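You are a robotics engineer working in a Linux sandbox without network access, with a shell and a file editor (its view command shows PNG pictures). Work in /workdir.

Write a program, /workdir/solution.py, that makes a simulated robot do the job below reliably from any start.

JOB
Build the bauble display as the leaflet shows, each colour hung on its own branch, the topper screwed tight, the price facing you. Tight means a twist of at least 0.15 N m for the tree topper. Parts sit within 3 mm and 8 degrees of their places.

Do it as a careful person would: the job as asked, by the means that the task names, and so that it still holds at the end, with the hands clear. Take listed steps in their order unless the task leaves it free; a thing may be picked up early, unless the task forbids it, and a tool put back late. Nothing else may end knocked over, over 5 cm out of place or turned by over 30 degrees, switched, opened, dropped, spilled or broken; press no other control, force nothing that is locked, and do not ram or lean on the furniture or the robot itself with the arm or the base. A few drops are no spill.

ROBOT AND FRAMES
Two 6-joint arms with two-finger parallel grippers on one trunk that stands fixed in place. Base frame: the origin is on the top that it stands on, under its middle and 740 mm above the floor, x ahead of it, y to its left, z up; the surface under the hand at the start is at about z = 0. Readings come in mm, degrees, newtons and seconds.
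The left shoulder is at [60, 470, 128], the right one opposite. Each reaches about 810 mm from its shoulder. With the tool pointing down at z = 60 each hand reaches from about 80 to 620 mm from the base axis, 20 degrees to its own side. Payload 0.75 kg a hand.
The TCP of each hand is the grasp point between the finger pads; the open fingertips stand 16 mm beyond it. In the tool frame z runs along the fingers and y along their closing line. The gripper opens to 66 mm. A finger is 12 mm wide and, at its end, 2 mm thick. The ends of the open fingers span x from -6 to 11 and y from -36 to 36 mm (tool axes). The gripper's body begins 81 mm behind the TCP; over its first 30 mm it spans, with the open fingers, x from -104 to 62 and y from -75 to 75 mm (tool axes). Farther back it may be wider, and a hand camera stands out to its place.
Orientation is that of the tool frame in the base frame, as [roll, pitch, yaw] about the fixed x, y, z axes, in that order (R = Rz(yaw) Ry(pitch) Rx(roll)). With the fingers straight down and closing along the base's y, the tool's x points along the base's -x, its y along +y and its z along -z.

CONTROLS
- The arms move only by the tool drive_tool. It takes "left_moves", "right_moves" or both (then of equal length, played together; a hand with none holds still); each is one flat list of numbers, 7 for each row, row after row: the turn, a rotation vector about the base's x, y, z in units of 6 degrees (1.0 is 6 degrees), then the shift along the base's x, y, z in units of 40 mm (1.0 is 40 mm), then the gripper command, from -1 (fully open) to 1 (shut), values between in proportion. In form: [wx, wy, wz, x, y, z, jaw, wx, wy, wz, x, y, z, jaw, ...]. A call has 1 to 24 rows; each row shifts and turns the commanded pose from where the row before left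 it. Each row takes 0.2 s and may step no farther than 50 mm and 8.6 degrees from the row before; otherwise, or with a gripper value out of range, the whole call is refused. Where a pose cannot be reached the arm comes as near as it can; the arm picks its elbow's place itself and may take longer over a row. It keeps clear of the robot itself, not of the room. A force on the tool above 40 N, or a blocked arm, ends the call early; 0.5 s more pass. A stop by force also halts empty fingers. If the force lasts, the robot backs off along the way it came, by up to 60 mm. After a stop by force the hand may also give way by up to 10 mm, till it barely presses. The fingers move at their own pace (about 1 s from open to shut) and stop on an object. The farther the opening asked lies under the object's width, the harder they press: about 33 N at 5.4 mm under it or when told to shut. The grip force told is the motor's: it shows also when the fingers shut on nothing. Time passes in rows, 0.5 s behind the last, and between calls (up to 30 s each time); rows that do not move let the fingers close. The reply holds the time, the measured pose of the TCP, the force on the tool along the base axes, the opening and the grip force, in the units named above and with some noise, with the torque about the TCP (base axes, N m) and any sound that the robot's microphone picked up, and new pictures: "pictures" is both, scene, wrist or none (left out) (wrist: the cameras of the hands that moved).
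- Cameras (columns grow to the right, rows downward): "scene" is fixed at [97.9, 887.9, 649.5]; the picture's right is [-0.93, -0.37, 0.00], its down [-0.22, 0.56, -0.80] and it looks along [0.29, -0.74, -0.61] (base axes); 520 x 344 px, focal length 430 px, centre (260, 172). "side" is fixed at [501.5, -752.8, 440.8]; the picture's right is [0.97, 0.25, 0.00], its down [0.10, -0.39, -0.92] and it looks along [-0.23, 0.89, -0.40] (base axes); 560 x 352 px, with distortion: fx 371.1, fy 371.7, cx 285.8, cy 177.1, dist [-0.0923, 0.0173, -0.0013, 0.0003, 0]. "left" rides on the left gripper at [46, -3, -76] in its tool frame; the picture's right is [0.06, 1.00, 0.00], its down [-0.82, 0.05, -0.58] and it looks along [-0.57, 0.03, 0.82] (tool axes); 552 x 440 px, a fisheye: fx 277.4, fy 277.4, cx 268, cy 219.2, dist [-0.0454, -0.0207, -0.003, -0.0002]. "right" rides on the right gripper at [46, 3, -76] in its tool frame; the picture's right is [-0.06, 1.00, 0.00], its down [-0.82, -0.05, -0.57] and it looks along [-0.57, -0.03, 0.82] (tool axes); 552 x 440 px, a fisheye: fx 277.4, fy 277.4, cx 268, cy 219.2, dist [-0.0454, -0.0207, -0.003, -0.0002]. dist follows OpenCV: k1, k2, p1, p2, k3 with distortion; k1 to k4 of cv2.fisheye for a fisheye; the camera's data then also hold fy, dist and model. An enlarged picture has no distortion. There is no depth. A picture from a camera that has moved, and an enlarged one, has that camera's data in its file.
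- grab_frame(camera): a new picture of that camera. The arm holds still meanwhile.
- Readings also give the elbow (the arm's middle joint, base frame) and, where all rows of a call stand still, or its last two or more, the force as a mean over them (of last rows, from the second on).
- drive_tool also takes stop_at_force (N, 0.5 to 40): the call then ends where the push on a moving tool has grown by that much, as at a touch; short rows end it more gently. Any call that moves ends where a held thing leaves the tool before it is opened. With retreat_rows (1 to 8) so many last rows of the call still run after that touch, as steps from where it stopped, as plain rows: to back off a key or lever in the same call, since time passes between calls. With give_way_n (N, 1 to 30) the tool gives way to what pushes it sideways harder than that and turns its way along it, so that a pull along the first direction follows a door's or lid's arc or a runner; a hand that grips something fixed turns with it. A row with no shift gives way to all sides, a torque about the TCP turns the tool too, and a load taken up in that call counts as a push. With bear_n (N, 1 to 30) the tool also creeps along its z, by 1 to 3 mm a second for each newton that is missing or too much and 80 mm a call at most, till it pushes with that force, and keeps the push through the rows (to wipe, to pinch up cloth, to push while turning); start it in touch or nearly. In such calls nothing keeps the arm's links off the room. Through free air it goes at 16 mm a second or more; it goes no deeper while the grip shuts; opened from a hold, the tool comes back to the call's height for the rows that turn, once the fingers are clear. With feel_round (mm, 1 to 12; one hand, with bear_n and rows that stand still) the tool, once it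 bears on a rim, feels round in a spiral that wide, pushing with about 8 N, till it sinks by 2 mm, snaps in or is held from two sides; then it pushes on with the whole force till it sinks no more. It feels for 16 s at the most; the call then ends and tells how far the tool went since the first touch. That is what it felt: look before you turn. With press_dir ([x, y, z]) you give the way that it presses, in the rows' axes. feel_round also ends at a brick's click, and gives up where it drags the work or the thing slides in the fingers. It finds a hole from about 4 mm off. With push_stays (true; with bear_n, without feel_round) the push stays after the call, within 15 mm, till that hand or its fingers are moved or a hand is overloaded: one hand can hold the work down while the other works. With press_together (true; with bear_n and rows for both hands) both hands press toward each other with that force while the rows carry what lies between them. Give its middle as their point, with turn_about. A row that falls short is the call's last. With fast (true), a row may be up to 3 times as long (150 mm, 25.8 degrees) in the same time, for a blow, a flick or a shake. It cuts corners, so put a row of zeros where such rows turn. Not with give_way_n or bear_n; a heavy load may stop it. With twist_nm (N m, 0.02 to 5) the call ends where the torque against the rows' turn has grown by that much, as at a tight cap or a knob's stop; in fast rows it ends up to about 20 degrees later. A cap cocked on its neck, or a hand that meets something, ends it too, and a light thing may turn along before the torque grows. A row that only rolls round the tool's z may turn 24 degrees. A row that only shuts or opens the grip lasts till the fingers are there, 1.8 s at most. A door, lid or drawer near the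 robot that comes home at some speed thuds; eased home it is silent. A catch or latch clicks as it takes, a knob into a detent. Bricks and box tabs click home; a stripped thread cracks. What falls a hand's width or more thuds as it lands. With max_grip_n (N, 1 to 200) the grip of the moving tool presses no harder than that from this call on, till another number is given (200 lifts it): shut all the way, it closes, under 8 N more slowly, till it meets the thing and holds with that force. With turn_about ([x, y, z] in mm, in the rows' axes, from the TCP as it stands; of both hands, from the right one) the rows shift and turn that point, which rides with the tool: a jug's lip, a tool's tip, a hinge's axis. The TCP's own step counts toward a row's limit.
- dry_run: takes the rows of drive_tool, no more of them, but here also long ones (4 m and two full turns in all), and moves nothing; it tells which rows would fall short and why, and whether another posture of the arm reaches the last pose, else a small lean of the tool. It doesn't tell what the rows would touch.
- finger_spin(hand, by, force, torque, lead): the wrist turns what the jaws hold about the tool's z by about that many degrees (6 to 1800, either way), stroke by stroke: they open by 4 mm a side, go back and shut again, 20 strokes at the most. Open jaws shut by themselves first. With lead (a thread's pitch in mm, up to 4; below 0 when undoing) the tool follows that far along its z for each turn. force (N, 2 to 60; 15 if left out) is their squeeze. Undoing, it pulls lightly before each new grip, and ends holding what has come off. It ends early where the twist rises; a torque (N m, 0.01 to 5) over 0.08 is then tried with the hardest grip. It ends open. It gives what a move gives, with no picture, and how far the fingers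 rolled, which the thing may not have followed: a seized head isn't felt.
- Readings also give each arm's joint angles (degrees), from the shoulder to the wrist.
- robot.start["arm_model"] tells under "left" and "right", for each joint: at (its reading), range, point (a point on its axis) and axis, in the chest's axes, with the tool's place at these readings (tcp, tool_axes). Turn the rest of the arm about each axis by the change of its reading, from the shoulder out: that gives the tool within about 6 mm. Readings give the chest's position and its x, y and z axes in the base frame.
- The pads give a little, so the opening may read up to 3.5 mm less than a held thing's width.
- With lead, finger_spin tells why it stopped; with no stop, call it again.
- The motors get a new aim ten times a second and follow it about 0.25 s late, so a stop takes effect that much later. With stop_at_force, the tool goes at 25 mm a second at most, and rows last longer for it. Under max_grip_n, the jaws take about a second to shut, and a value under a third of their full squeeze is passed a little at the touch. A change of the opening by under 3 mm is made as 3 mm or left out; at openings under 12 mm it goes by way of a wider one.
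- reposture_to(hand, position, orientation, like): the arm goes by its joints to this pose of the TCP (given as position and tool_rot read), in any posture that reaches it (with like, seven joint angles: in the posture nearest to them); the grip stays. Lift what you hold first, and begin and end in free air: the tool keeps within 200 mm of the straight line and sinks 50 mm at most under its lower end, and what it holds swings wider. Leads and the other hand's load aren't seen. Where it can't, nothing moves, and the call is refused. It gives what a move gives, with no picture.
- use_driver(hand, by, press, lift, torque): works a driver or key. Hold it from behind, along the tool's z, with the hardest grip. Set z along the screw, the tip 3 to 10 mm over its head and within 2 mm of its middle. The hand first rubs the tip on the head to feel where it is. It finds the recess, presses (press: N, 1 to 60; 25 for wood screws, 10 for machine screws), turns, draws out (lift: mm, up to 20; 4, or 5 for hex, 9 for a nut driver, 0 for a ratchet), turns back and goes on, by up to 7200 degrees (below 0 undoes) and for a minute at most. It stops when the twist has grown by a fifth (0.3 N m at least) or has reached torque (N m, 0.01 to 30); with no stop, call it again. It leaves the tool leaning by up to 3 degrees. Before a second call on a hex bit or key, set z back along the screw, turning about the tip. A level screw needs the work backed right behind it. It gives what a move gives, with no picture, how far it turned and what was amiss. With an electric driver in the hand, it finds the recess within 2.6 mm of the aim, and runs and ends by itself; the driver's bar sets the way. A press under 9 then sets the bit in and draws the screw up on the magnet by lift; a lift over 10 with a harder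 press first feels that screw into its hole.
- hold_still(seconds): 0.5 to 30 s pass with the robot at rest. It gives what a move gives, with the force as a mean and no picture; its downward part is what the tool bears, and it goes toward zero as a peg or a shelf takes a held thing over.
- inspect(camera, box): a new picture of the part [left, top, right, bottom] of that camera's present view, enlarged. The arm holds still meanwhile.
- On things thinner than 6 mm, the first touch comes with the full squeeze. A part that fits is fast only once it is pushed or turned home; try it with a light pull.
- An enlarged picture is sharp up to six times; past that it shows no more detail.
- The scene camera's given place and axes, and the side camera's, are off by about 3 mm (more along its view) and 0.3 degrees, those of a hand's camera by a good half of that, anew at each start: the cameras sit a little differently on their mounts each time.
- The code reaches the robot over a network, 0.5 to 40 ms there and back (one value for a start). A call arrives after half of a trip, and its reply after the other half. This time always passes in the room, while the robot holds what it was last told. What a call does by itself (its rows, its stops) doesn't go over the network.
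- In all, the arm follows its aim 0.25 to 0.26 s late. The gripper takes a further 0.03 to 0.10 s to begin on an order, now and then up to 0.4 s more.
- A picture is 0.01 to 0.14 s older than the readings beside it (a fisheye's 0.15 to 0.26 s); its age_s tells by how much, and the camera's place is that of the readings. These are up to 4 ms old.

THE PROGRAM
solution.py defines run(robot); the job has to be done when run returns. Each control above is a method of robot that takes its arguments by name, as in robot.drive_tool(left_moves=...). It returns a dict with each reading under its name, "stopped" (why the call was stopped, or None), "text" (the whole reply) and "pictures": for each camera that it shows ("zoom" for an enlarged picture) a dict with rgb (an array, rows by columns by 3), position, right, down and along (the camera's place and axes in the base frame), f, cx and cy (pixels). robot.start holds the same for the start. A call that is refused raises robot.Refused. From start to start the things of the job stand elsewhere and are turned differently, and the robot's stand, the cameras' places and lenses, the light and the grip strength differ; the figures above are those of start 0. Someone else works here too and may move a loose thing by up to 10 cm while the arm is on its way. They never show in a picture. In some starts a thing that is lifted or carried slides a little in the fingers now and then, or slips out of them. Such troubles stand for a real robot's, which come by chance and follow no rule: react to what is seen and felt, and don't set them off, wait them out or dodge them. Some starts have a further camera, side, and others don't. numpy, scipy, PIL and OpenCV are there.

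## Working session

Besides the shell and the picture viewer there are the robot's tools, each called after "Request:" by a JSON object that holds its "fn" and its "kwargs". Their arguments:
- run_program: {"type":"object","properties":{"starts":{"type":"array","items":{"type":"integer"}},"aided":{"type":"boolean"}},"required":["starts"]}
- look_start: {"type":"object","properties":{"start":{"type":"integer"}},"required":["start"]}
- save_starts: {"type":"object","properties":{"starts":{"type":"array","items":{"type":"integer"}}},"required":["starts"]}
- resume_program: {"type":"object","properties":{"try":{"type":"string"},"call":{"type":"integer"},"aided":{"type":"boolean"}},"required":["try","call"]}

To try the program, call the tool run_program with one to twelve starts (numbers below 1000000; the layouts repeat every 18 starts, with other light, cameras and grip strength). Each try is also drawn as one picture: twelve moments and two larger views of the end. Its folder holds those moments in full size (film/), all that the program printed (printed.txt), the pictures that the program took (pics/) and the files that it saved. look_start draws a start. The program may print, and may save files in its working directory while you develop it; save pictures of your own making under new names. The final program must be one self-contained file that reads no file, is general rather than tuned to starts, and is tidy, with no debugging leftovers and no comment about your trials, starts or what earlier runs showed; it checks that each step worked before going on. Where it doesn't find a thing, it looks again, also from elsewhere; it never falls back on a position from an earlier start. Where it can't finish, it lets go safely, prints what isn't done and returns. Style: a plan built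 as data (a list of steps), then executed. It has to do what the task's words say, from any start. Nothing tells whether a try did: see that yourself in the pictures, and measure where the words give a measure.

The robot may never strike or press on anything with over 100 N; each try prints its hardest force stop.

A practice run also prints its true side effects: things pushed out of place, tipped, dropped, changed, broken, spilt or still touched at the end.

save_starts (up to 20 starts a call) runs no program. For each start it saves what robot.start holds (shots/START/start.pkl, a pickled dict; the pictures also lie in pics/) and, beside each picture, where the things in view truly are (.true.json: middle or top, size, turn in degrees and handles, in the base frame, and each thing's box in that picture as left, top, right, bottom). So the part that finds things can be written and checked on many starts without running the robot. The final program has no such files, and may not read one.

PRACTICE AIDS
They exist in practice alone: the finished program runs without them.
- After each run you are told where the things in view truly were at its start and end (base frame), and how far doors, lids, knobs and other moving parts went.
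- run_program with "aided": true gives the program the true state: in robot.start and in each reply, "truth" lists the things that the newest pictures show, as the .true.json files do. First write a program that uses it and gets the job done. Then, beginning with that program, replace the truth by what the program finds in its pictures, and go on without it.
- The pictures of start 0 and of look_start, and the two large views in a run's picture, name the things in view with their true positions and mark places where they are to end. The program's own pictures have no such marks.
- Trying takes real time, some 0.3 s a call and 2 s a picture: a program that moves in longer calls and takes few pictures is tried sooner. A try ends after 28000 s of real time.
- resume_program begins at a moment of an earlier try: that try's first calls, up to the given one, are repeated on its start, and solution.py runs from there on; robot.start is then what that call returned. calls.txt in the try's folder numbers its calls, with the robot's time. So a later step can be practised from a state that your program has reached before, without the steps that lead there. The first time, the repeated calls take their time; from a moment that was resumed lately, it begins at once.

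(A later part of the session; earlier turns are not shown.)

```bash
cd /workdir && wc -l src/*.py && cat src/_head.py src/a_geom.py src/b_kin.py
```

```text
   10 src/_head.py
  248 src/a_geom.py
  102 src/b_kin.py
  304 src/c_vision.py
  194 src/d_models.py
  269 src/e_arm.py
  262 src/f_cell.py
  161 src/g_hands.py
  137 src/h_post.py
   66 src/i_tag.py
   87 src/j_topper.py
  101 src/k_bauble.py
  100 src/y_plan.py
 2041 total
from collections import namedtuple
from functools import lru_cache
from itertools import islice, product

import cv2
import numpy as np
from scipy.optimize import least_squares
from scipy.spatial import ConvexHull
from scipy.spatial.transform import Rotation

# ---------------------------------------------------------------- poses

def turn(vector):
    """Rotation matrix of a rotation vector in degrees."""
    return cv2.Rodrigues(np.radians(np.asarray(vector, float)))[0]


def turn_vector(R):
    return np.degrees(Rotation.from_matrix(R).as_rotvec())


def rot_x(a):
    return turn([a, 0, 0])


def rot_y(a):
    return turn([0, a, 0])


def rot_z(a):
    return turn([0, 0, a])


def pose(p=(0, 0, 0), R=None):
    T = np.eye(4)
    T[:3, 3] = p
    if R is not None:
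        T[:3, :3] = R
    return T


def upright(x, y, z=0.0, yaw=0.0):
    return pose((x, y, z), rot_z(yaw))


def inverse(T):
    return pose(-T[:3, :3].T @ T[:3, 3], T[:3, :3].T)


def carry(T, points):
    return np.asarray(points, float) @ T[:3, :3].T + T[:3, 3]


def shifted(T, d):
    return pose(T[:3, 3] + d, T[:3, :3])


def nudged(T, d):
    """T shifted by d[:3] and turned by d[3:] about its own origin, in the outer axes."""
    return pose(T[:3, 3] + d[:3], turn(d[3:]) @ T[:3, :3])


def difference(A, B):
    """The nudge that takes B to A."""
    return np.r_[A[:3, 3] - B[:3, 3], turn_vector(A[:3, :3] @ B[:3, :3].T)]


def heading(v):
    return float(np.degrees(np.arctan2(v[1], v[0])))


def wrap(a, period=360.0):
    return (a + period / 2) % period - period / 2


def unit(v):
    v = np.asarray(v, float)
    return v / (np.linalg.norm(v, axis=-1, keepdims=True) + 1e-12)


def lean(T):
    """Degrees between the z axis of T and the vertical."""
    return float(np.degrees(np.arccos(np.clip(T[2, 2], -1, 1))))


def pointing(azimuth, tilt):
    """Tool axes with the fingers tilted from straight down toward an azimuth, closing level."""
    return rot_z(azimuth) @ rot_y(180 - tilt)


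# ---------------------------------------------------------------- shapes
# Every shape gives its outline as seen from an eye, what it hides, distances to it, and a cloud.

def along_edges(a, b, spacing):
    """Points spread over the segments a-b, and the segment that each belongs to."""
    counts = np.maximum(1, np.round(np.linalg.norm(b - a, axis=1) / spacing)).astype(int)
    index = np.repeat(np.arange(len(a)), counts)
    step = np.arange(len(index)) - np.repeat(np.cumsum(counts) - counts, counts)
    return a[index] + ((step + 0.5) / counts[index])[:, None] * (b - a)[index], index


class Solid:
    """The convex hull of some points."""

    def __init__(self, points, material=None, creases=True):
        self.material, self.creases = material, creases
        self.corners = np.asarray(points, float)
        hull = ConvexHull(self.corners)
        self.planes = np.unique(np.round(hull.equations, 6), axis=0)
        edges = []
        for i, (face, neighbours) in enumerate(zip(hull.simplices, hull.neighbors)):
            for k, j in enumerate(neighbours):
                if j > i and hull.equations[i, :3] @ hull.equations[j, :3] < 0.99999:
                    edges.append((face[k - 1], face[k - 2], i, j))
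        a, b, i, j = np.array(edges).T
        self.a, self.b = self.corners[a], self.corners[b]
        self.n1, self.n2 = hull.equations[i, :3], hull.equations[j, :3]

    def outline(self, eye, spacing):
        sight = unit(eye - self.a)
        f1, f2 = (sight * self.n1).sum(1), (sight * self.n2).sum(1)
        rim = (f1 > 0) != (f2 > 0)
        sharp = (self.n1 * self.n2).sum(1) < 0.6
        keep = rim | (sharp & (np.minimum(f1, f2) > 0.15) & self.creases)
        points, i = along_edges(self.a[keep], self.b[keep], spacing)
        return points, unit(self.b - self.a)[keep][i], unit(self.n1 + self.n2)[keep][i], rim[keep][i]

    def hides(self, eye, points, margin):
        start = self.planes[:, :3] @ eye + self.planes[:, 3] - margin
        slope = (points - eye) @ self.planes[:, :3].T
        t = -start / np.where(np.abs(slope) < 1e-9, 1e-9, slope)
        enter = np.where(slope < 0, t, 0).max(1)
        leave = np.where(slope >= 0, t, 1).min(1)
        return enter < np.minimum(leave, 1)

    def distance(self, points):
        return (points @ self.planes[:, :3].T + self.planes[:, 3]).max(1)

    def cloud(self, spacing):
        points = np.vstack([self.corners, along_edges(self.a, self.b, spacing)[0]])
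        points = points[np.unique(np.round(points / (0.7 * spacing)), axis=0, return_index=True)[1]]
        return np.c_[points, np.zeros(len(points))]


class Rod:
    """A capsule from a to b; with a = b, a ball."""

    def __init__(self, a, b, radius, material=None):
        self.a, self.b = np.asarray(a, float), np.asarray(b, float)
        self.radius, self.material = radius, material
        self.length = np.linalg.norm(self.b - self.a)

    def outline(self, eye, spacing):
        if self.length > 0:
            axis = unit(self.b - self.a)
            centres = along_edges(self.a[None], self.b[None], spacing)[0]
            toward = eye - self.a - axis * ((eye - self.a) @ axis)
            side = unit(np.cross(axis, toward))
            across = np.repeat([side, -side], len(centres), axis=0)
            centres = np.vstack([centres, centres])
            tangents = np.tile(axis, (len(centres), 1))
        else:
            toward = eye - self.a
            u = unit(np.cross(toward, [0.3, 0.5, 0.8]))
            v = unit(np.cross(toward, u))
            t = np.linspace(0, 2 * np.pi, max(8, int(2 * np.pi * self.radius / spacing)), endpoint=False)[:, None]
            across, tangents, centres = np.cos(t) * u + np.sin(t) * v, np.cos(t) * v - np.sin(t) * u, self.a
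        s = min(self.radius / (np.linalg.norm(toward) + 1e-9), 0.99)
        out = across * np.sqrt(1 - s * s) + unit(toward) * s
        return centres + self.radius * out, tangents, out, np.ones(len(out), bool)

    def hides(self, eye, points, margin):
        ray, axis, gap = points - eye, self.b - self.a, eye - self.a
        rr, ra, aa = (ray * ray).sum(1), ray @ axis, axis @ axis
        s = np.clip((rr * (gap @ axis) - ra * (ray @ gap)) / (rr * aa - ra * ra + 1e-9), 0, 1)
        t = np.clip((s * ra - ray @ gap) / rr, 0, 1)
        return self.distance(eye + t[:, None] * ray) < margin

    def distance(self, points):
        axis = self.b - self.a
        s = np.clip((points - self.a) @ axis / (axis @ axis + 1e-9), 0, 1)
        return np.linalg.norm(points - self.a - s[:, None] * axis, axis=1) - self.radius

    def cloud(self, spacing):
        spine = np.linspace(self.a, self.b, 1 + int(np.ceil(self.length / max(spacing, self.radius / 2))))
        return np.c_[spine, np.full(len(spine), self.radius)]


class Face:
    """The rim of a flat patch or an opening. Its material is what shows inside."""

    def __init__(self, corners, normal, material="dark"):
        self.a = np.asarray(corners, float)
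        self.b = np.roll(self.a, -1, axis=0)
        self.normal, self.material = np.asarray(normal, float), material

    def outline(self, eye, spacing):
        keep = unit(eye - self.a) @ self.normal > 0.15
        points, i = along_edges(self.a[keep], self.b[keep], spacing)
        tangents = unit(self.b - self.a)[keep][i]
        out = np.cross(tangents, self.normal)
        out *= np.sign(((points - self.a.mean(0)) * out).sum(1))[:, None]
        return points, tangents, out, np.ones(len(out), bool)

    def hides(self, eye, points, margin):
        return np.zeros(len(points), bool)

    def distance(self, points):
        return np.full(len(points), np.inf)

    def cloud(self, spacing):
        return np.zeros((0, 4))


class Body:
    """Shapes that move as one. Its cloud is a set of balls (x, y, z, radius) spread over them."""

    def __init__(self, shapes, spacing=5.0):
        self.shapes = shapes
        self.cloud = np.vstack([shape.cloud(spacing) for shape in shapes])
        self.low = (self.cloud[:, :3] - self.cloud[:, 3:]).min(0)
        self.high = (self.cloud[:, :3] + self.cloud[:, 3:]).max(0)

    def cloud_at(self, place):
        return np.c_[carry(place, self.cloud[:, :3]), self.cloud[:, 3]]

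    def gap(self, place, cloud, most=40.0):
        """The distance from this body at a place to a cloud, told up to a limit."""
        points, radii = (cloud[:, :3] - place[:3, 3]) @ place[:3, :3], cloud[:, 3]
        near = np.maximum(self.low - points, points - self.high).max(1) - radii < most
        if not near.any():
            return most
        return min(most, *((shape.distance(points[near]) - radii[near]).min() for shape in self.shapes))


def ring(radius, z, sides=32):
    t = 2 * np.pi * (np.arange(sides) + 0.5) / sides
    return np.c_[radius * np.cos(t), radius * np.sin(t), np.full(sides, z)]


def rectangle(half_x, half_y, z, corner=0.0, centre=(0, 0)):
    t = np.radians([0, 30, 60, 90] if corner else [45])
    arcs = [(sx * (half_x - corner + corner * np.cos(a)), sy * (half_y - corner + corner * np.sin(a)))
            for sx, sy in ((1, 1), (-1, 1), (-1, -1), (1, -1)) for a in t[::sx * sy]]
    return np.c_[np.array(arcs) + centre, np.full(len(arcs), z)]


def block(low, high, material=None):
    return Solid(list(product(*zip(low, high))), material)


def lathe(profile, material=None, sides=32):
    return Solid(np.vstack([ring(r, z, sides) for r, z in profile]), material, creases=False)


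def ball(centre, radius, material=None):
    return Rod(centre, centre, radius, material)

# ---------------------------------------------------------------- the arms' geometry

SHOULDER = {"left": np.array([60.0, 470.0, 128.0]), "right": np.array([60.0, -470.0, 128.0])}
UPPER_ARM, FOREARM, HAND = np.array([59.55, 0.0, 300.0]), 300.0, 199.8
JOINT_LOW = np.array([-170, -98, 22, -168, -100, -168.0])
JOINT_HIGH = np.array([170, 66, 156, 168, 121, 168.0])
TOOL_AXES = rot_y(90)


def chain(side, q):
    """The tool's pose, and a point and an axis for each joint."""
    waist = rot_z(q[0])
    elbow = SHOULDER[side] + waist @ rot_y(q[1]) @ UPPER_ARM
    fore = waist @ rot_y(q[1] + q[2] - 90)
    wrist = elbow + FOREARM * fore[:, 0]
    hand = fore @ rot_x(q[3]) @ rot_y(q[4])
    tool = pose(wrist + HAND * hand[:, 0], hand @ rot_x(q[5]) @ TOOL_AXES)
    points = np.array([SHOULDER[side], SHOULDER[side], elbow, wrist, wrist, wrist])
    axes = np.array([waist[:, 2], waist[:, 1], waist[:, 1], fore[:, 0], hand[:, 1], hand[:, 0]])
    return tool, points, axes


def forward(side, q):
    return chain(side, q)[0]


def jacobian(side, q, point=None):
    """Shift (mm) and turn (degrees) of the tool at a point, for a degree of each joint."""
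    tool, points, axes = chain(side, q)
    point = tool[:3, 3] if point is None else point
    return np.vstack([np.radians(np.cross(axes, point - points)).T, axes.T])


def joints_for(side, T, near=None):
    """Joint angles that give a tool pose, or None beyond the arm's length."""
    w = T[:3, 3] - HAND * T[:3, 2] - SHOULDER[side]
    upper = np.linalg.norm(UPPER_ARM)
    c = (w @ w - upper ** 2 - FOREARM ** 2) / (2 * upper * FOREARM)
    if abs(c) > 1:
        return None
    bend, crank = np.arccos(c), np.arctan2(UPPER_ARM[0], UPPER_ARM[2])
    rise = np.arctan2(w[2], np.hypot(w[0], w[1])) + np.arctan2(FOREARM * np.sin(bend), upper + FOREARM * c)
    arm = [heading(w), 90 - np.degrees(crank + rise), np.degrees(bend + crank)]
    M = (rot_z(arm[0]) @ rot_y(arm[1] + arm[2] - 90)).T @ T[:3, :3] @ TOOL_AXES.T
    wrist = np.degrees([np.arctan2(M[1, 0], -M[2, 0]), np.arccos(np.clip(M[0, 0], -1, 1)), np.arctan2(M[0, 1], M[0, 2])])
    if near is not None:
        ways = [near[3:] + wrap(x - near[3:]) for x in (wrist, wrist * [1, -1, 1] + [180, 0, 180])]
        wrist = min(ways, key=lambda x: np.abs(x - near[3:]).sum())
    return np.r_[arm, wrist]


def within_limits(q):
    return q is not None and bool(np.all(q > JOINT_LOW) and np.all(q < JOINT_HIGH))


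def read_joints(side, reply):
    """The joint angles, refined by the finer readings of the tool and the elbow."""
    sign = -1 if side == "left" else 1
    q = np.array(reply[side + "_joint angles"])[[0, 1, 3, 4, 5, 6]] * [sign, 1, 1, sign, 1, sign]
    read = pose(reply[side + "_position"], Rotation.from_euler("xyz", reply[side + "_tool_rot"], degrees=True).as_matrix())
    tool, points, _ = chain(side, q)
    elbow = jacobian(side, q, points[2])[:3] * [1, 1, 0, 0, 0, 0]
    A = np.vstack([jacobian(side, q), 0.3 * elbow, np.eye(6)])
    b = np.r_[difference(read, tool), 0.3 * (reply[side + "_elbow"] - points[2]), np.zeros(6)]
    return q + np.linalg.lstsq(A, b, rcond=None)[0]


class Trail:
    """How an arm's joints trail their commands: they sag under its weight and lag by their friction.

    A Kalman filter for each joint learns an offset of the command and a factor on the friction.
    """
    FRICTION = np.array([0.15, 0.5, 0.5, 0.14, 0.24, 0.19])
    FRICTION_PER_SAG = np.array([0, 0.5, 0.3, 0.3, 0.3, 0])
    SOFTNESS = np.array([[0, 0, 0], [1.1, 0.68, 0.4], [0, 0.33, 0.2], [0, 0, 0.4], [0, 0, 0.5], [0, 0, 0]]) / 300

    def __init__(self, side):
        self.side, self.push = side, np.zeros(6)
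        self.state, self.doubt = np.tile([0.0, 1.0], (6, 1)), np.tile(np.diag([0.09, 0.09]), (6, 1, 1))

    def terms(self, q):
        tool, points, axes = chain(self.side, q)
        links = np.array([points[2] - points[1], points[3] - points[2], tool[:3, 3] - points[3]])
        sag = (self.SOFTNESS * (axes @ np.cross(links, [0, 0, -1]).T)).sum(1)
        return sag, np.c_[np.ones(6), (self.FRICTION + self.FRICTION_PER_SAG * np.abs(sag)) * self.push]

    def aim(self, q):
        """The pose to command so that the joints, pushed as they are now, come to rest at q."""
        sag, terms = self.terms(q)
        return forward(self.side, q - sag + (terms * self.state).sum(1))

    def age(self, offset, friction=0.0):
        self.doubt = self.doubt + np.diag([offset, friction])

    def learn(self, q, aim, moved):
        sag, terms = self.terms(q)
        miss = joints_for(self.side, aim, q) - q + sag - (terms * self.state).sum(1)
        for j in np.flatnonzero(moved):
            shared = self.doubt[j] @ terms[j]
            gain = shared / (terms[j] @ shared + 0.03)
            self.state[j] += gain * np.clip(miss[j], -1, 1)
            self.doubt[j] -= np.outer(gain, shared)
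```

```bash
cd /workdir && cat src/c_vision.py
```

```text
# ---------------------------------------------------------------- pictures

def ramp(x, zero, one):
    return np.clip((x - zero) / (one - zero), 0, 1)


# How much a pixel looks like each material, from its redness u, blueness v and lightness l,
# all as logarithms and measured against the table top.
MATERIALS = {
    "brass": lambda u, v, l: ramp(v, -0.27, -0.5) * ramp(u, -0.05, 0.08) * ramp(u, 0.9, 0.7),
    "green": lambda u, v, l: ramp(u, -0.05, -0.25) * ramp(v, 0.1, -0.03),
    "brown": lambda u, v, l: ramp(u, 0.04, 0.11) * ramp(u, 0.55, 0.4) * ramp(u + v, -0.08, -0.02) * ramp(v, 0.08, 0.0) * ramp(l, -0.1, -0.4),
    "wood": lambda u, v, l: ramp(u, 0.03, 0.09) * ramp(u, 0.45, 0.3) * ramp(v, -0.06, -0.15) * ramp(v, -0.55, -0.4) * ramp(l, -0.7, -0.3),
    "bead": lambda u, v, l: ramp(u, 0.03, 0.09) * ramp(u, 0.45, 0.3) * ramp(v, -0.06, -0.15) * ramp(v, -0.55, -0.4) * ramp(l, -1.6, -1.1),
    "marble": lambda u, v, l: ramp(l + 3 * v, -0.2, 0.5) * ramp(np.abs(u), 0.1, 0.05),
    "red": lambda u, v, l: ramp(u, 0.45, 0.75) * ramp(v - 0.2 * u, 0.08, -0.04),
    "pink": lambda u, v, l: ramp(u, 0.2, 0.4) * ramp(v - 0.2 * u, -0.04, 0.08),
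    "blue": lambda u, v, l: ramp(u, -0.05, -0.25) * ramp(v, 0.05, 0.2),
    "gold": lambda u, v, l: ramp(u, -0.05, 0.0) * ramp(u, 0.14, 0.09) * ramp(v, -0.03, -0.07) * ramp(v, -0.4, -0.3) * ramp(l, -1.2, -0.8),
    "plywood": lambda u, v, l: ramp(u, 0.04, 0.12) * ramp(u, 0.6, 0.45) * ramp(v, -0.03, -0.12) * ramp(v, -0.55, -0.4),
    "reddish": lambda u, v, l: ramp(u, 0.3, 0.55),
    "mirror": lambda u, v, l: np.maximum(ramp(u, 0.5, 0.7), ramp(u, -0.1, -0.3) * ramp(v, 0.05, 0.2)),
    "dark": lambda u, v, l: ramp(l, 0.2, -2.0),
}


def table_tint(rgb):
    """The colour of the table and the wall, which fill most of a wide picture."""
    c = rgb[::3, ::3].reshape(-1, 3) + 1.0
    u, v = np.log(c[:, 0] / c[:, 1]), np.log(c[:, 2] / c[:, 1])
    plain = (c[:, 1] > 60) & (np.abs(u) < 0.3) & (v > -0.45) & (v < 0.1)
    return np.exp([np.median(u[plain]), 0, np.median(v[plain])])


def sample(image, uv):
    xy = np.ascontiguousarray(uv, np.float32).reshape(-1, uv.shape[-2], 2)
    out = [cv2.remap(image, xy[k:k + 30000], None, cv2.INTER_LINEAR, borderMode=cv2.BORDER_REPLICATE) for k in range(0, len(xy), 30000)]
    return np.concatenate(out).reshape(uv.shape[:-1] + image.shape[2:])


def camera_pose(data):
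    axes = np.array([data["right"], data["down"], data["along"]], float).T
    return pose(data["position"], Rotation.from_matrix(axes).as_matrix())


class Picture:
    """A picture with its lens, its camera's pose, and what of the robot covers part of it."""

    def __init__(self, data, tint, camera=None, cover=()):
        self.camera, self.cover = camera_pose(data) if camera is None else camera, list(cover)
        self.f, self.centre = data["f"], np.array([data["cx"], data["cy"]]) - 0.5
        self.dist = data["dist"] if data.get("model") == "fisheye" else None
        self.colour = cv2.GaussianBlur(data["rgb"].astype(np.float32), (0, 0), 0.7) / tint.astype(np.float32)
        self.size = np.array(self.colour.shape[1::-1])
        logs = np.log(self.colour + 6)
        u, v, green = logs[..., 0] - logs[..., 1], logs[..., 2] - logs[..., 1], logs[..., 1]
        plain = (np.abs(u) < 0.04) & (np.abs(v) < 0.04) & (green > np.log(70))
        level = np.median(green[plain]) if plain.mean() > 0.05 else np.log(140)
        self.features, self.maps = (u, v, green - level), {}
        self.unclaimed = np.ones(green.shape, np.float32)

    def material(self, name):
        if name not in self.maps:
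            self.maps[name] = MATERIALS[name](*self.features).astype(np.float32)
        return self.maps[name]

    def bent(self, angle):
        return angle * (1 + sum(k * angle ** (2 * i + 2) for i, k in enumerate(self.dist)))

    def project(self, points):
        """Pixels of points given in the camera's frame."""
        if self.dist is None:
            return self.centre + self.f * points[:, :2] / np.maximum(points[:, 2:], 1e-3)
        r = np.linalg.norm(points[:, :2], axis=1, keepdims=True) + 1e-9
        return self.centre + self.f * points[:, :2] / r * self.bent(np.minimum(np.arctan2(r, points[:, 2:]), 1.3))

    def rays(self, uv):
        xy = (np.atleast_2d(uv) - self.centre) / self.f
        if self.dist is not None:
            r, angles = np.linalg.norm(xy, axis=1, keepdims=True) + 1e-9, np.linspace(0, 1.3, 200)
            xy = xy / r * np.tan(np.interp(r, self.bent(angles), angles))
        return unit(np.c_[xy, np.ones(len(xy))])

    def shows(self, points, border=4):
        uv = self.project(points)
        return (unit(points)[:, 2] > 0.5) & np.all((uv > border) & (uv < self.size - 1 - border), axis=1)

    def share_in_view(self, points):
        """The share of some points of the room that lie in the picture, clear of the robot."""
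        points = carry(inverse(self.camera), points)
        clear = self.shows(points)
        for shapes, place, margin in self.cover:
            for shape in shapes:
                clear &= ~shape.hides(inverse(place)[:3, 3], carry(inverse(place), points), margin)
        return clear.mean()

    def claim(self, shapes, place):
        """Marks the pixels of a thing that has been found, so that they don't count for another."""
        seen = inverse(self.camera) @ place
        for shape in shapes:
            points = carry(seen, shape.outline(inverse(seen)[:3, 3], 4.0)[0])
            if len(points) > 2 and points[:, 2].min() > 20:
                hull = cv2.convexHull(np.round(self.project(points)).astype(np.int32))
                cv2.fillConvexPoly(self.unclaimed, hull, 0)
                cv2.polylines(self.unclaimed, [hull], True, 0, 7)


# ---------------------------------------------------------------- fitting shapes to pictures

class Outline:
    """Points on the edges of a body that a picture should show."""

    def __init__(self, picture, shapes, place, others, gap=4.0):
        eye = inverse(place)[:3, 3]
        parts, names = [], []
        for shape in shapes:
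            if shape.material is None:
                continue
            spacing = max(0.15, gap * np.linalg.norm(shape.a.reshape(-1, 3).mean(0) - eye) / picture.f)
            points, tangents, out, rim = shape.outline(eye, spacing)
            keep = picture.shows(carry(place, points))
            for other in shapes:
                if other is not shape and keep.any():
                    beyond = (rim[keep, None] & (other.material == shape.material)) * (points[keep] - eye)
                    keep[keep] = ~other.hides(eye, points[keep] + beyond, -0.05)
            parts.append(np.c_[points, tangents, out, rim][keep])
            names += [shape.material] * int(keep.sum())
        table, keep = np.vstack(parts), np.ones(len(names), bool)
        for other_shapes, other_place, margin in others:
            back = inverse(other_place)
            points = carry(back @ place, table[:, :3])
            for other in other_shapes:
                keep[keep] = ~other.hides(back[:3, 3], points[keep], margin)
        table, self.names = table[keep], np.array(names)[keep]
        self.picture, self.points, self.rim = picture, table[:, :3], table[:, 9] > 0
        self.uv = self.pixels(place)
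        self.tolerance = np.clip(0.3 * picture.f / np.linalg.norm(self.points - eye, axis=1), 1, 2)
        along = unit(self.pixels(place, 0.05 * table[:, 3:6]) - self.uv)
        self.normals = along[:, ::-1] * [1, -1]
        self.normals *= np.where(((self.pixels(place, 0.05 * table[:, 6:9]) - self.uv) * self.normals).sum(1) < 0, -1, 1)[:, None]

    def pixels(self, place, offset=0.0):
        return self.picture.project(carry(place, self.points + offset))

    def edges(self, reach):
        """For each point the offset of the likeliest edge along its normal, and a weight."""
        steps = np.arange(-reach - 3, reach + 3.1, 0.5)
        uv = self.uv[:, None] + steps[:, None] * self.normals[:, None]
        side = self.normals[:, None, ::-1] * [1.2, -1.2]
        colour = sum(sample(self.picture.colour, uv + k * side) for k in (-1, 0, 1)) / 3
        change = np.linalg.norm(colour[:, 2:] - colour[:, :-2], axis=2)
        slope, level = change[:, 4:-4], colour[:, 6:-6].mean(2) + 25
        peak = (slope[:, 1:-1] >= slope[:, :-2]) & (slope[:, 1:-1] > slope[:, 2:])
        trust = ramp(slope[:, 1:-1] / level, 0.015, 0.09) * peak
        for name in set(self.names):
            rows = self.names == name
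            m = sample(self.picture.material(name), uv[rows])
            inner, outer = m[:, 2:-10], m[:, 10:-2]
            if name in ("dark", "marble"):
                trust[rows] *= ramp(inner - outer, 0.0, 0.1)
            elif name == "plywood":
                trust[rows] *= 0.3 + 0.7 * inner
            elif name == "mirror":
                trust[rows] = (ramp((slope[:, 1:-1] - change[:, 10:]) / level, 0.01, 0.06) * peak)[rows] * (1 - 0.9 * outer)
            else:
                trust[rows] *= np.where(self.rim[rows, None], 0.15 * inner + 0.85 * ramp(inner - outer, 0, 0.4), np.minimum(inner, outer))
        offsets = steps[6:-6]
        score = trust * np.exp(-0.8 * (offsets / reach) ** 2) * (slope[:, 1:-1] / (slope.max(1, keepdims=True) + 1e-6)) ** 0.3
        rows, best = np.arange(len(score)), score.argmax(1)
        a, b, c = slope[rows, best], slope[rows, best + 1], slope[rows, best + 2]
        return offsets[best] + 0.25 * np.clip((c - a) / (2 * b - a - c + 1e-6), -1, 1), trust[rows, best]

    def slide(self, reach, turns=(0,)):
        """The shift and turn in the picture that best lays the outline on its materials."""
        blur = max(1.5, reach / 16)
        grid = np.array(list(product(np.arange(-reach, reach + 1, blur), repeat=2)))
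        chosen = np.flatnonzero(self.rim)[::max(1, int(self.rim.sum()) // 150)]
        middle, best = self.uv.mean(0), (-np.inf, self.uv)
        slopes = {}
        for name in set(self.names[chosen]):
            smooth = cv2.GaussianBlur(self.picture.material(name), (0, 0), blur)
            slopes[name] = np.dstack(np.gradient(smooth)[::-1])
        for angle in turns:
            R = rot_z(angle)[:2, :2]
            uv, score = middle + (self.uv - middle) @ R.T, np.zeros(len(grid))
            for name, slope in slopes.items():
                rows = chosen[self.names[chosen] == name]
                score -= (sample(slope, uv[rows] + grid[:, None]) * (self.normals[rows] @ R.T)).sum((1, 2))
            score *= 1 - 0.15 * (grid ** 2).sum(1) / reach ** 2
            if score.max() > best[0]:
                best = (score.max(), uv + grid[score.argmax()])
        return best[1]


class Fit:
    """Finds the numbers x for which layout(x) explains some pictures.

    layout(x) lists, for each picture, (picture, targets, cover): targets are (shapes, place) pairs to
    be matched, cover are (shapes, place, margin) that may hide them; a place is in the camera's frame.
    """

    def __init__(self, layout, spread, start=0.0, slide=0, turns=(0,), reaches=(10, 6, 4, 2.5, 2)):
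        spread = np.asarray(spread, float)
        self.layout, self.prior = layout, np.linalg.inv(spread) if spread.ndim == 2 else np.diag(spread ** -2.0)
        self.x, self.information = np.zeros(len(spread)) + start, self.prior
        self.support, self.counts = [], []
        if slide:
            outlines, slopes = self.linear()
            for outline, J in zip(outlines, slopes):
                if outline.rim.sum() > 10:
                    moved = (outline.slide(slide, turns) - outline.uv).ravel()
                    A, w = J.reshape(-1, len(self.x)), 3.0 / len(J)
                    self.information = self.information + w * A.T @ A
                    self.x = self.x + np.linalg.solve(self.information, w * A.T @ (moved - A @ self.x))
        for reach in reaches:
            self.refine(reach)

    def places(self, x):
        return [place for _, targets, _ in self.layout(x) for _, place in targets]

    def linear(self):
        outlines = [Outline(picture, shapes, place, [(s, p, 0.3) for k, (s, p) in enumerate(targets) if k != i] + list(cover))
                    for picture, targets, cover in self.layout(self.x) for i, (shapes, place) in enumerate(targets)]
        varied = [self.places(self.x + 0.01 * e) for e in np.eye(len(self.x))]
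        return outlines, [np.stack([o.pixels(v[k]) - o.uv for v in varied], axis=2) / 0.01 for k, o in enumerate(outlines)]

    def refine(self, reach):
        self.outlines, slopes = self.linear()
        self.counts = [len(o.uv) for o in self.outlines]
        self.support = [0.0] * len(self.counts)
        if not sum(self.counts):
            return
        A = np.vstack([np.einsum("nk,nkx->nx", o.normals, J) for o, J in zip(self.outlines, slopes)])
        offsets, trust = np.hstack([o.edges(reach) for o in self.outlines if len(o.uv)])
        step = np.zeros(len(self.x))
        for scale in np.geomspace(reach, max(0.5, reach / 5), 6):
            w = trust / (1 + ((offsets - A @ step) / scale) ** 2) ** 2 / max(1.5, reach / 2) ** 2
            self.information = self.prior + (A.T * w) @ A
            step = np.linalg.solve(self.information, (A.T * w) @ offsets - self.prior @ self.x)
        self.x = self.x + step
        self.found = (np.abs(offsets - A @ step) < np.hstack([o.tolerance for o in self.outlines])) & (trust > 0.25)
        self.support = [part.mean() if len(part) else 0.0 for part in np.split(self.found, np.cumsum(self.counts)[:-1])]

    def doubt(self):
        return np.sqrt(np.diag(np.linalg.inv(self.information)))


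def fit_body(pictures, shapes, place, spread, cover=(), **options):
    """The pose near a guess at which some shapes lie on their edges in some pictures."""
    eyes = [inverse(picture.camera) for picture in pictures]
    hidden = [picture.cover + [(other, eye @ at, 0.5) for other, at in cover] for picture, eye in zip(pictures, eyes)]
    fit = Fit(lambda x: [(picture, [(shapes, eye @ nudged(place, x))], others) for picture, eye, others in zip(pictures, eyes, hidden)],
              spread, **options)
    return nudged(place, fit.x), fit


def best_fit(pictures, shapes, place, spread, cover, slide, enough, turns=(0,)):
    """Like fit_body, but where too little of the outline is found it tries again from farther off."""
    fits = []
    for options in (dict(), dict(slide=slide / 2, turns=turns), dict(slide=slide, turns=turns)):
        fits.append(fit_body(pictures, shapes, place, spread, cover, reaches=(14, 10, 6, 4, 2.5, 2), **options))
        if min(fits[-1][1].support) > enough:
            break
    return max(fits, key=lambda found: np.dot(found[1].support, found[1].counts))


def vary_depth(picture, shapes, place, fit, spread, cover):
    """A mirroring rim shows several edges, and the wrong one gives a wrong distance: tries others along the line of sight."""
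    sight, doubt = np.r_[unit(place[:3, 3] - picture.camera[:3, 3]), 0, 0, 0], np.linalg.inv(fit.information)
    way = doubt @ sight / (sight @ doubt @ sight)
    fits = [fit_body([picture], shapes, place, spread, cover, start=fit.x + depth * way, reaches=(4, 2.5, 2)) for depth in range(-9, 10, 3)]
    return max(fits, key=lambda found: found[1].support[0])


def likeness(picture, probes, places):
    """For each of some poses, how well a part's probes show their materials."""
    seen, score = inverse(picture.camera) @ places, 1.0
    for material, share, points in probes:
        points = (points @ seen[:, :3, :3].transpose(0, 2, 1) + seen[:, None, :3, 3]).reshape(-1, 3)
        values = sample(picture.material(material) * picture.unclaimed, picture.project(points).reshape(len(places), -1, 2))
        score = score * (values * picture.shows(points).reshape(values.shape)).mean(1) / share
    return score


def sightings(picture, kind, rests, spots, most):
    """The likeliest poses of a part that rests in one of some ways at one of some spots."""
    material, _, points = kind.probes[0]
    places = np.tile(rests[0], (len(spots), 1, 1))
    places[:, :2, 3] += spots
    core = carry(inverse(rests[0]), ring(5, 0, 5) + [0, 0, carry(rests[0], points)[:, 2].mean()])
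    spots = spots[likeness(picture, [(material, 1, core)], places) > 0.1]
    if not len(spots):
        return []
    places = np.tile(np.array(rests), (len(spots), 1, 1, 1))
    places[:, :, :2, 3] += spots[:, None]
    places = places.reshape(-1, 4, 4)
    score = np.hstack([likeness(picture, kind.probes, part) for part in np.array_split(places, 1 + len(places) // 20000)])
    found = []
    while score.max() > 0.35 and len(found) < most:
        near = np.linalg.norm(places[:, :2, 3] - places[score.argmax(), :2, 3], axis=1) < 20
        best = np.flatnonzero(near & (score > 0.93 * score.max()))
        found.append(places[best[np.linalg.norm(places[best, :2, 3] - places[best, :2, 3].mean(0), axis=1).argmin()]])
        score[near] = 0
    return found
```

```bash
cd /workdir && cat src/d_models.py
```

```text
# ---------------------------------------------------------------- the hand's shape

WIDEST = 66.0
PAD = np.array([3.4, 0.0, 16.0])
PALM = Body([block((-35, -75, -100), (22, 75, -79)), block((20, -9, -93), (63, 9, -71)),
             block((-105, -28, -150), (-55, 28, -108)), block((-60, -32, -200), (28, 32, -100))], 12)


def finger(sign, width, sections, material=None):
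    """A finger from its cross sections: (z, least x, most x, inner y, outer y)."""
    return Solid([(x, sign * (width / 2 + y), z) for z, x0, x1, y0, y1 in sections for x in (x0, x1) for y in (y0, y1)],
                 material, creases=False)


@lru_cache(None)
def fingers(width):
    sections = [(16, -2, 8.5, 0, 2), (-52, -29, 31, 2.5, 25), (-80, -20, 20, 3.5, 25)]
    return Body([finger(sign, width, sections) for sign in (1, -1)], 8)


def fingertips(width):
    return [finger(sign, width, [(16, -1.4, 7.6, 0, 1.6), (0, -7.6, 11, 1.2, 7.2)], "dark") for sign in (1, -1)]


# ---------------------------------------------------------------- the kit

BASE_TOP, POST_TOP, STUD_TOP = 30.0, 269.0, 283.0
ROD, BEAD = 3.3, 6.0
SLOT = np.array([0.0, -48.0, BASE_TOP])
POST = Body([Solid(np.vstack([rectangle(4, 4, BASE_TOP), rectangle(4, 4, 265), rectangle(2.9, 2.9, POST_TOP)]), "brass", creases=False),
             lathe([(2.9, POST_TOP), (2.9, STUD_TOP - 1.5), (2.0, STUD_TOP)], "brass", 16)])
SLAB = Body([Solid(np.vstack([rectangle(65, 65, 0, 4), rectangle(65, 65, BASE_TOP - 0.1, 4)])),
             Face(rectangle(65, 65, BASE_TOP, 4), (0, 0, 1), "marble"),
             Face(rectangle(15.3, 2.2, BASE_TOP, centre=SLOT[:2]), (0, 0, 1))], 8)


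def spun(step, rest=pose(), whole=360):
    return [upright(0, 0, 0, yaw) @ rest for yaw in np.arange(0, whole, step)]


class Grip:
    """The tool's pose on a part that has a point between the pads, some way behind their ends; span is the part's width there."""

    def __init__(self, span, point, azimuth, tilt, depth, roll=0.0, frame=pose()):
        self.tool = frame @ pose(point, pointing(azimuth, tilt) @ rot_z(roll)) @ pose((0, 0, depth) - PAD)
        self.span, self.opening = span, span + (18 if span > 10 else 13)


class Sleeve:
    """Every kind of part tells:

    body: its shapes.
    probes: (material, share, points), where that share of the points shows the material from any side.
    standing, lying: its poses at the origin as it is laid out, and as it may be after a fall.
    crisp: the share of its outline that a picture may be expected to show.
    grips, loose_grips: ways to hold it, for fitting it and for merely standing it elsewhere.
    """
    crisp = 0.85

    def __init__(self, height):
        self.half = half = height / 2
        self.body = Body([lathe([(11, -half), (11, half)], "brown"),
                          Face(ring(6.3, half, 16), (0, 0, 1)), Face(ring(6.3, -half, 16), (0, 0, -1))])
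        self.probes = [("brown", 0.9, np.vstack([ring(7, z, 4) for z in np.linspace(3 - half, half - 8, 5)]))]
        self.standing, self.lying = [pose((0, 0, half))], spun(15, pose((0, 0, 11), rot_y(90)), 180)
        self.symmetries = spun(10)
        self.grips = [Grip(22, (0, 0, half - 11), azimuth, 49, 9) for azimuth in range(0, 360, 10)]
        self.loose_grips = [Grip(22, (0, 0, half - 11), azimuth, tilt, 9, roll)
                            for azimuth in range(0, 360, 15) for tilt, roll in ((0, 0), (25, 0), (60, 0), (35, 180), (45, 180))]


class Branch:
    crisp, half = 0.75, 7.0

    def __init__(self, hangers):
        self.hangers = hangers
        beads = np.array([(side * (x + d), 0, 0) for side in (1, -1) for x in hangers for d in (-13, 13)], float)
        self.end = beads[:, 0].max()
        shapes = [block((-12, -12, -7), (12, 12, 7), "green")] + [Rod((12 * s, 0, 0), (self.end * s, 0, 0), ROD, "green") for s in (1, -1)]
        shapes += [ball(bead, BEAD, "bead") for bead in beads] + [Face(rectangle(4.15, 4.15, z), (0, 0, z / 7)) for z in (7, -7)]
        self.body = Body(shapes)
        rod = [(side * x, 0, 0) for side in (1, -1) for x in (20, *hangers)]
        self.probes = [("green", 0.9, np.vstack([rectangle(8, 8, 3), rod])), ("wood", 0.9, beads)]
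        self.standing, self.lying = spun(2, pose((0, 0, 7)), 180), []
        self.symmetries = spun(180)
        self.grips = [Grip(24, (-5, 0, 3.5), 0, 47, 6, frame=end) for end in self.symmetries]
        self.deep_grips = [Grip(24, (0, 0, 0), 0, 48, 11, frame=end) for end in self.symmetries]
        self.loose_grips = [Grip(24, (0, 0, 3.5), 0, tilt, 6, frame=end) for end in self.symmetries for tilt in (0, 15, 30, 45)]
        self.loose_grips += [Grip(2 * ROD, (x, 0, 0), 0, tilt, 2.5, frame=end @ pose(R=rot_x(aside)))
                             for end in self.symmetries for x in (-24, 24) for aside in (20, -20) for tilt in (0, 20)]


class Topper:
    crisp, half = 0.6, 0.0
    body = Body([lathe([(12, 0), (12, 10), (8, 12.5)], "brass"),
                 lathe([(8, 12.5), (14, 18), (16.7, 26), (15, 33.5), (5, 47.3)], "brass", 20),
                 lathe([(5, 47.3), (7.3, 52.5), (3.9, 58)], "brass", 16), lathe([(3.9, 58), (0.9, 82)], "brass", 12)])
    probes = [("brass", 0.85, np.vstack([ring(8, 4, 4), ring(12, 26, 6), [(0, 0, 40), (0, 0, 52), (0, 0, 62)]]))]
    standing, lying, symmetries = [pose()], spun(15, pose((-26, 0, 12), rot_y(80))), spun(10)
    grips = [Grip(33, (0, 0, 27), azimuth, 32, 10) for azimuth in range(0, 360, 10)]
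    loose_grips = [Grip(33, (0, 0, 27), azimuth, tilt, 10, roll)
                   for azimuth in range(0, 360, 15) for tilt, roll in ((0, 0), (45, 0), (60, 0), (32, 180), (45, 180))]


ARC = np.array([0.0, 0.0, 51.0])
HOOK = np.array([(x, 0, z) for x, z in [(0, 26), (0, 32.5), (-7.5, 40.5), (-7.5, 51), (-5.3, 56.3), (0, 58.5), (5.3, 56.3), (7.5, 51), (7.5, 49.3)]])


class Bauble:
    """Its hook opens toward +x."""
    crisp, half = 0.45, 0.0
    standing, symmetries = [upright(0, 0, 27, 90)], [pose()]
    lying = [T for roll in (90, -90) for T in spun(20, pose((0, 0, 20), rot_y(109) @ rot_z(roll)))]
    grips = [Grip(1.6, ARC, 180, tilt, -2.5) for tilt in (41, 38, 44, 48, 53)]
    loose_grips = []

    def __init__(self, colour):
        shapes = [ball((0, 0, 0), 20, "mirror"), lathe([(7.2, 18.5), (6, 26.2)], "brass", 12)]
        self.body = Body(shapes + [Rod(a, b, 0.8, "brass") for a, b in zip(HOOK, HOOK[1:])])
        self.probes = [(colour, 0.7 if colour == "red" else 0.5, np.vstack([ring(14, 0, 12), ring(8, -8, 4)])),
                       ("brass", 0.5, np.vstack([ring(4, 25, 6), ring(5, 21, 6)]))]


TAB = 8.0


class Tag:
    """Its price is on the side of -y, and its cut edges are dark."""
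    crisp, half = 0.6, 0.0
    plate = rectangle(29, 16, 0, 4, (0, TAB + 16))[:, [0, 2, 1]]
    body = Body([Solid(np.vstack([plate - (0, 2, 0), plate + (0, 2, 0)])), block((-15, -2, 0), (15, 2, TAB)),
                 Face(plate - (0, 2, 0), (0, -1, 0), "plywood"), Face(plate + (0, 2, 0), (0, 1, 0), "plywood"),
                 Face([(x * s, y * s, z) for s in (1, -1) for x, y, z in ((25, -2, 40), (28.8, -2, 37.4), (28.8, 2, 37.4), (25, 2, 40))], (0, 0, 1))])
    probes = [("reddish", 0.3, np.array(list(product(range(-16, 17, 4), [-2.0], (19, 24, 29))))),
              ("plywood", 0.9, np.array([(x, -2, z) for x in (-25, 25) for z in (14, 24, 34)] + [(x, -2, 37.5) for x in (-15, 0, 15)]))]
    standing, symmetries = spun(10, pose((0, 0, 4.5))), [pose()]
    lying = [T for face in (90, -90) for T in spun(10, pose((0, 0, 2), rot_x(face)) @ pose((0, 0, -24)))]
    grips = [Grip(4, (-8, 0, 21), 0, tilt, 8, roll, end) for end, tilt, roll in product(spun(180), (28, 34, 22, 40), (0, 180))]
    loose_grips = []


KIT = [("longest branch", Branch((65, 122)), 1), ("long branch", Branch((98,)), 1),
       ("short branch", Branch((74,)), 1), ("shortest branch", Branch((50,)), 1),
       ("long sleeve", Sleeve(75), 1), ("short sleeve", Sleeve(36), 3), ("topper", Topper(), 1),
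       ("pink bauble", Bauble("pink"), 2), ("red bauble", Bauble("red"), 4), ("blue bauble", Bauble("blue"), 2),
       ("gold bauble", Bauble("gold"), 2), ("price tag", Tag(), 1)]


class Thing:
    """A part, with what is known of its pose: its place in the room, in the hand, or its seat on the base.

    home is the place from which it was last taken, and goal the seat that it is being brought to.
    """

    def __init__(self, name, kind):
        self.name, self.kind, self.body = name, kind, kind.body
        self.place = self.in_hand = self.seat = self.home = self.goal = None

    @property
    def lost(self):
        return self.place is None and self.in_hand is None


SPOTS = np.array(list(product(np.arange(90, 520, 2.5), np.arange(-290, 560, 2.5))))


def recognise(pictures, things, spots=SPOTS, fallen=False):
    """Gives a place to each thing without one that some pictures show well enough."""
    def take(thing):
        for picture in pictures:
            picture.claim(thing.body.shapes, thing.place)

    for thing in things:
        if thing.place is not None:
            take(thing)
    for _, kind, _ in KIT:
        missing = [thing for thing in things if thing.kind is kind and thing.lost]
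        candidates = []
        for picture, rests in product(pictures if missing else [], [kind.standing] + [kind.lying] * (fallen and len(kind.lying) > 0)):
            for guess in sightings(picture, kind, rests, spots, len(missing) + 3):
                if isinstance(kind, Tag) and carry(inverse(guess), picture.camera[:3, 3])[1] > 0:
                    guess = guess @ upright(0, -4, 0, 180)
                place, fit = fit_body([picture], kind.body.shapes, guess, [5, 5, 1.5, 0.3, 0.3, 12], reaches=(6, 4, 2.5, 2))
                candidates.append((fit.support[0] / kind.crisp * picture.share_in_view(kind.body.cloud_at(place)[:, :3]), picture, place))
        for thing in missing:
            scores = [edges * min(1, likeness(picture, kind.probes, place[None])[0]) ** 2 for edges, picture, place in candidates]
            for score, (_, _, place) in sorted(zip(scores, candidates), key=lambda pair: -pair[0]):
                cloud = kind.body.cloud_at(place)
                if score > 0.6 and all(other.body.gap(other.place, cloud) > -3 for other in things if other.place is not None):
                    thing.place = place
                    take(thing)
                    break
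```

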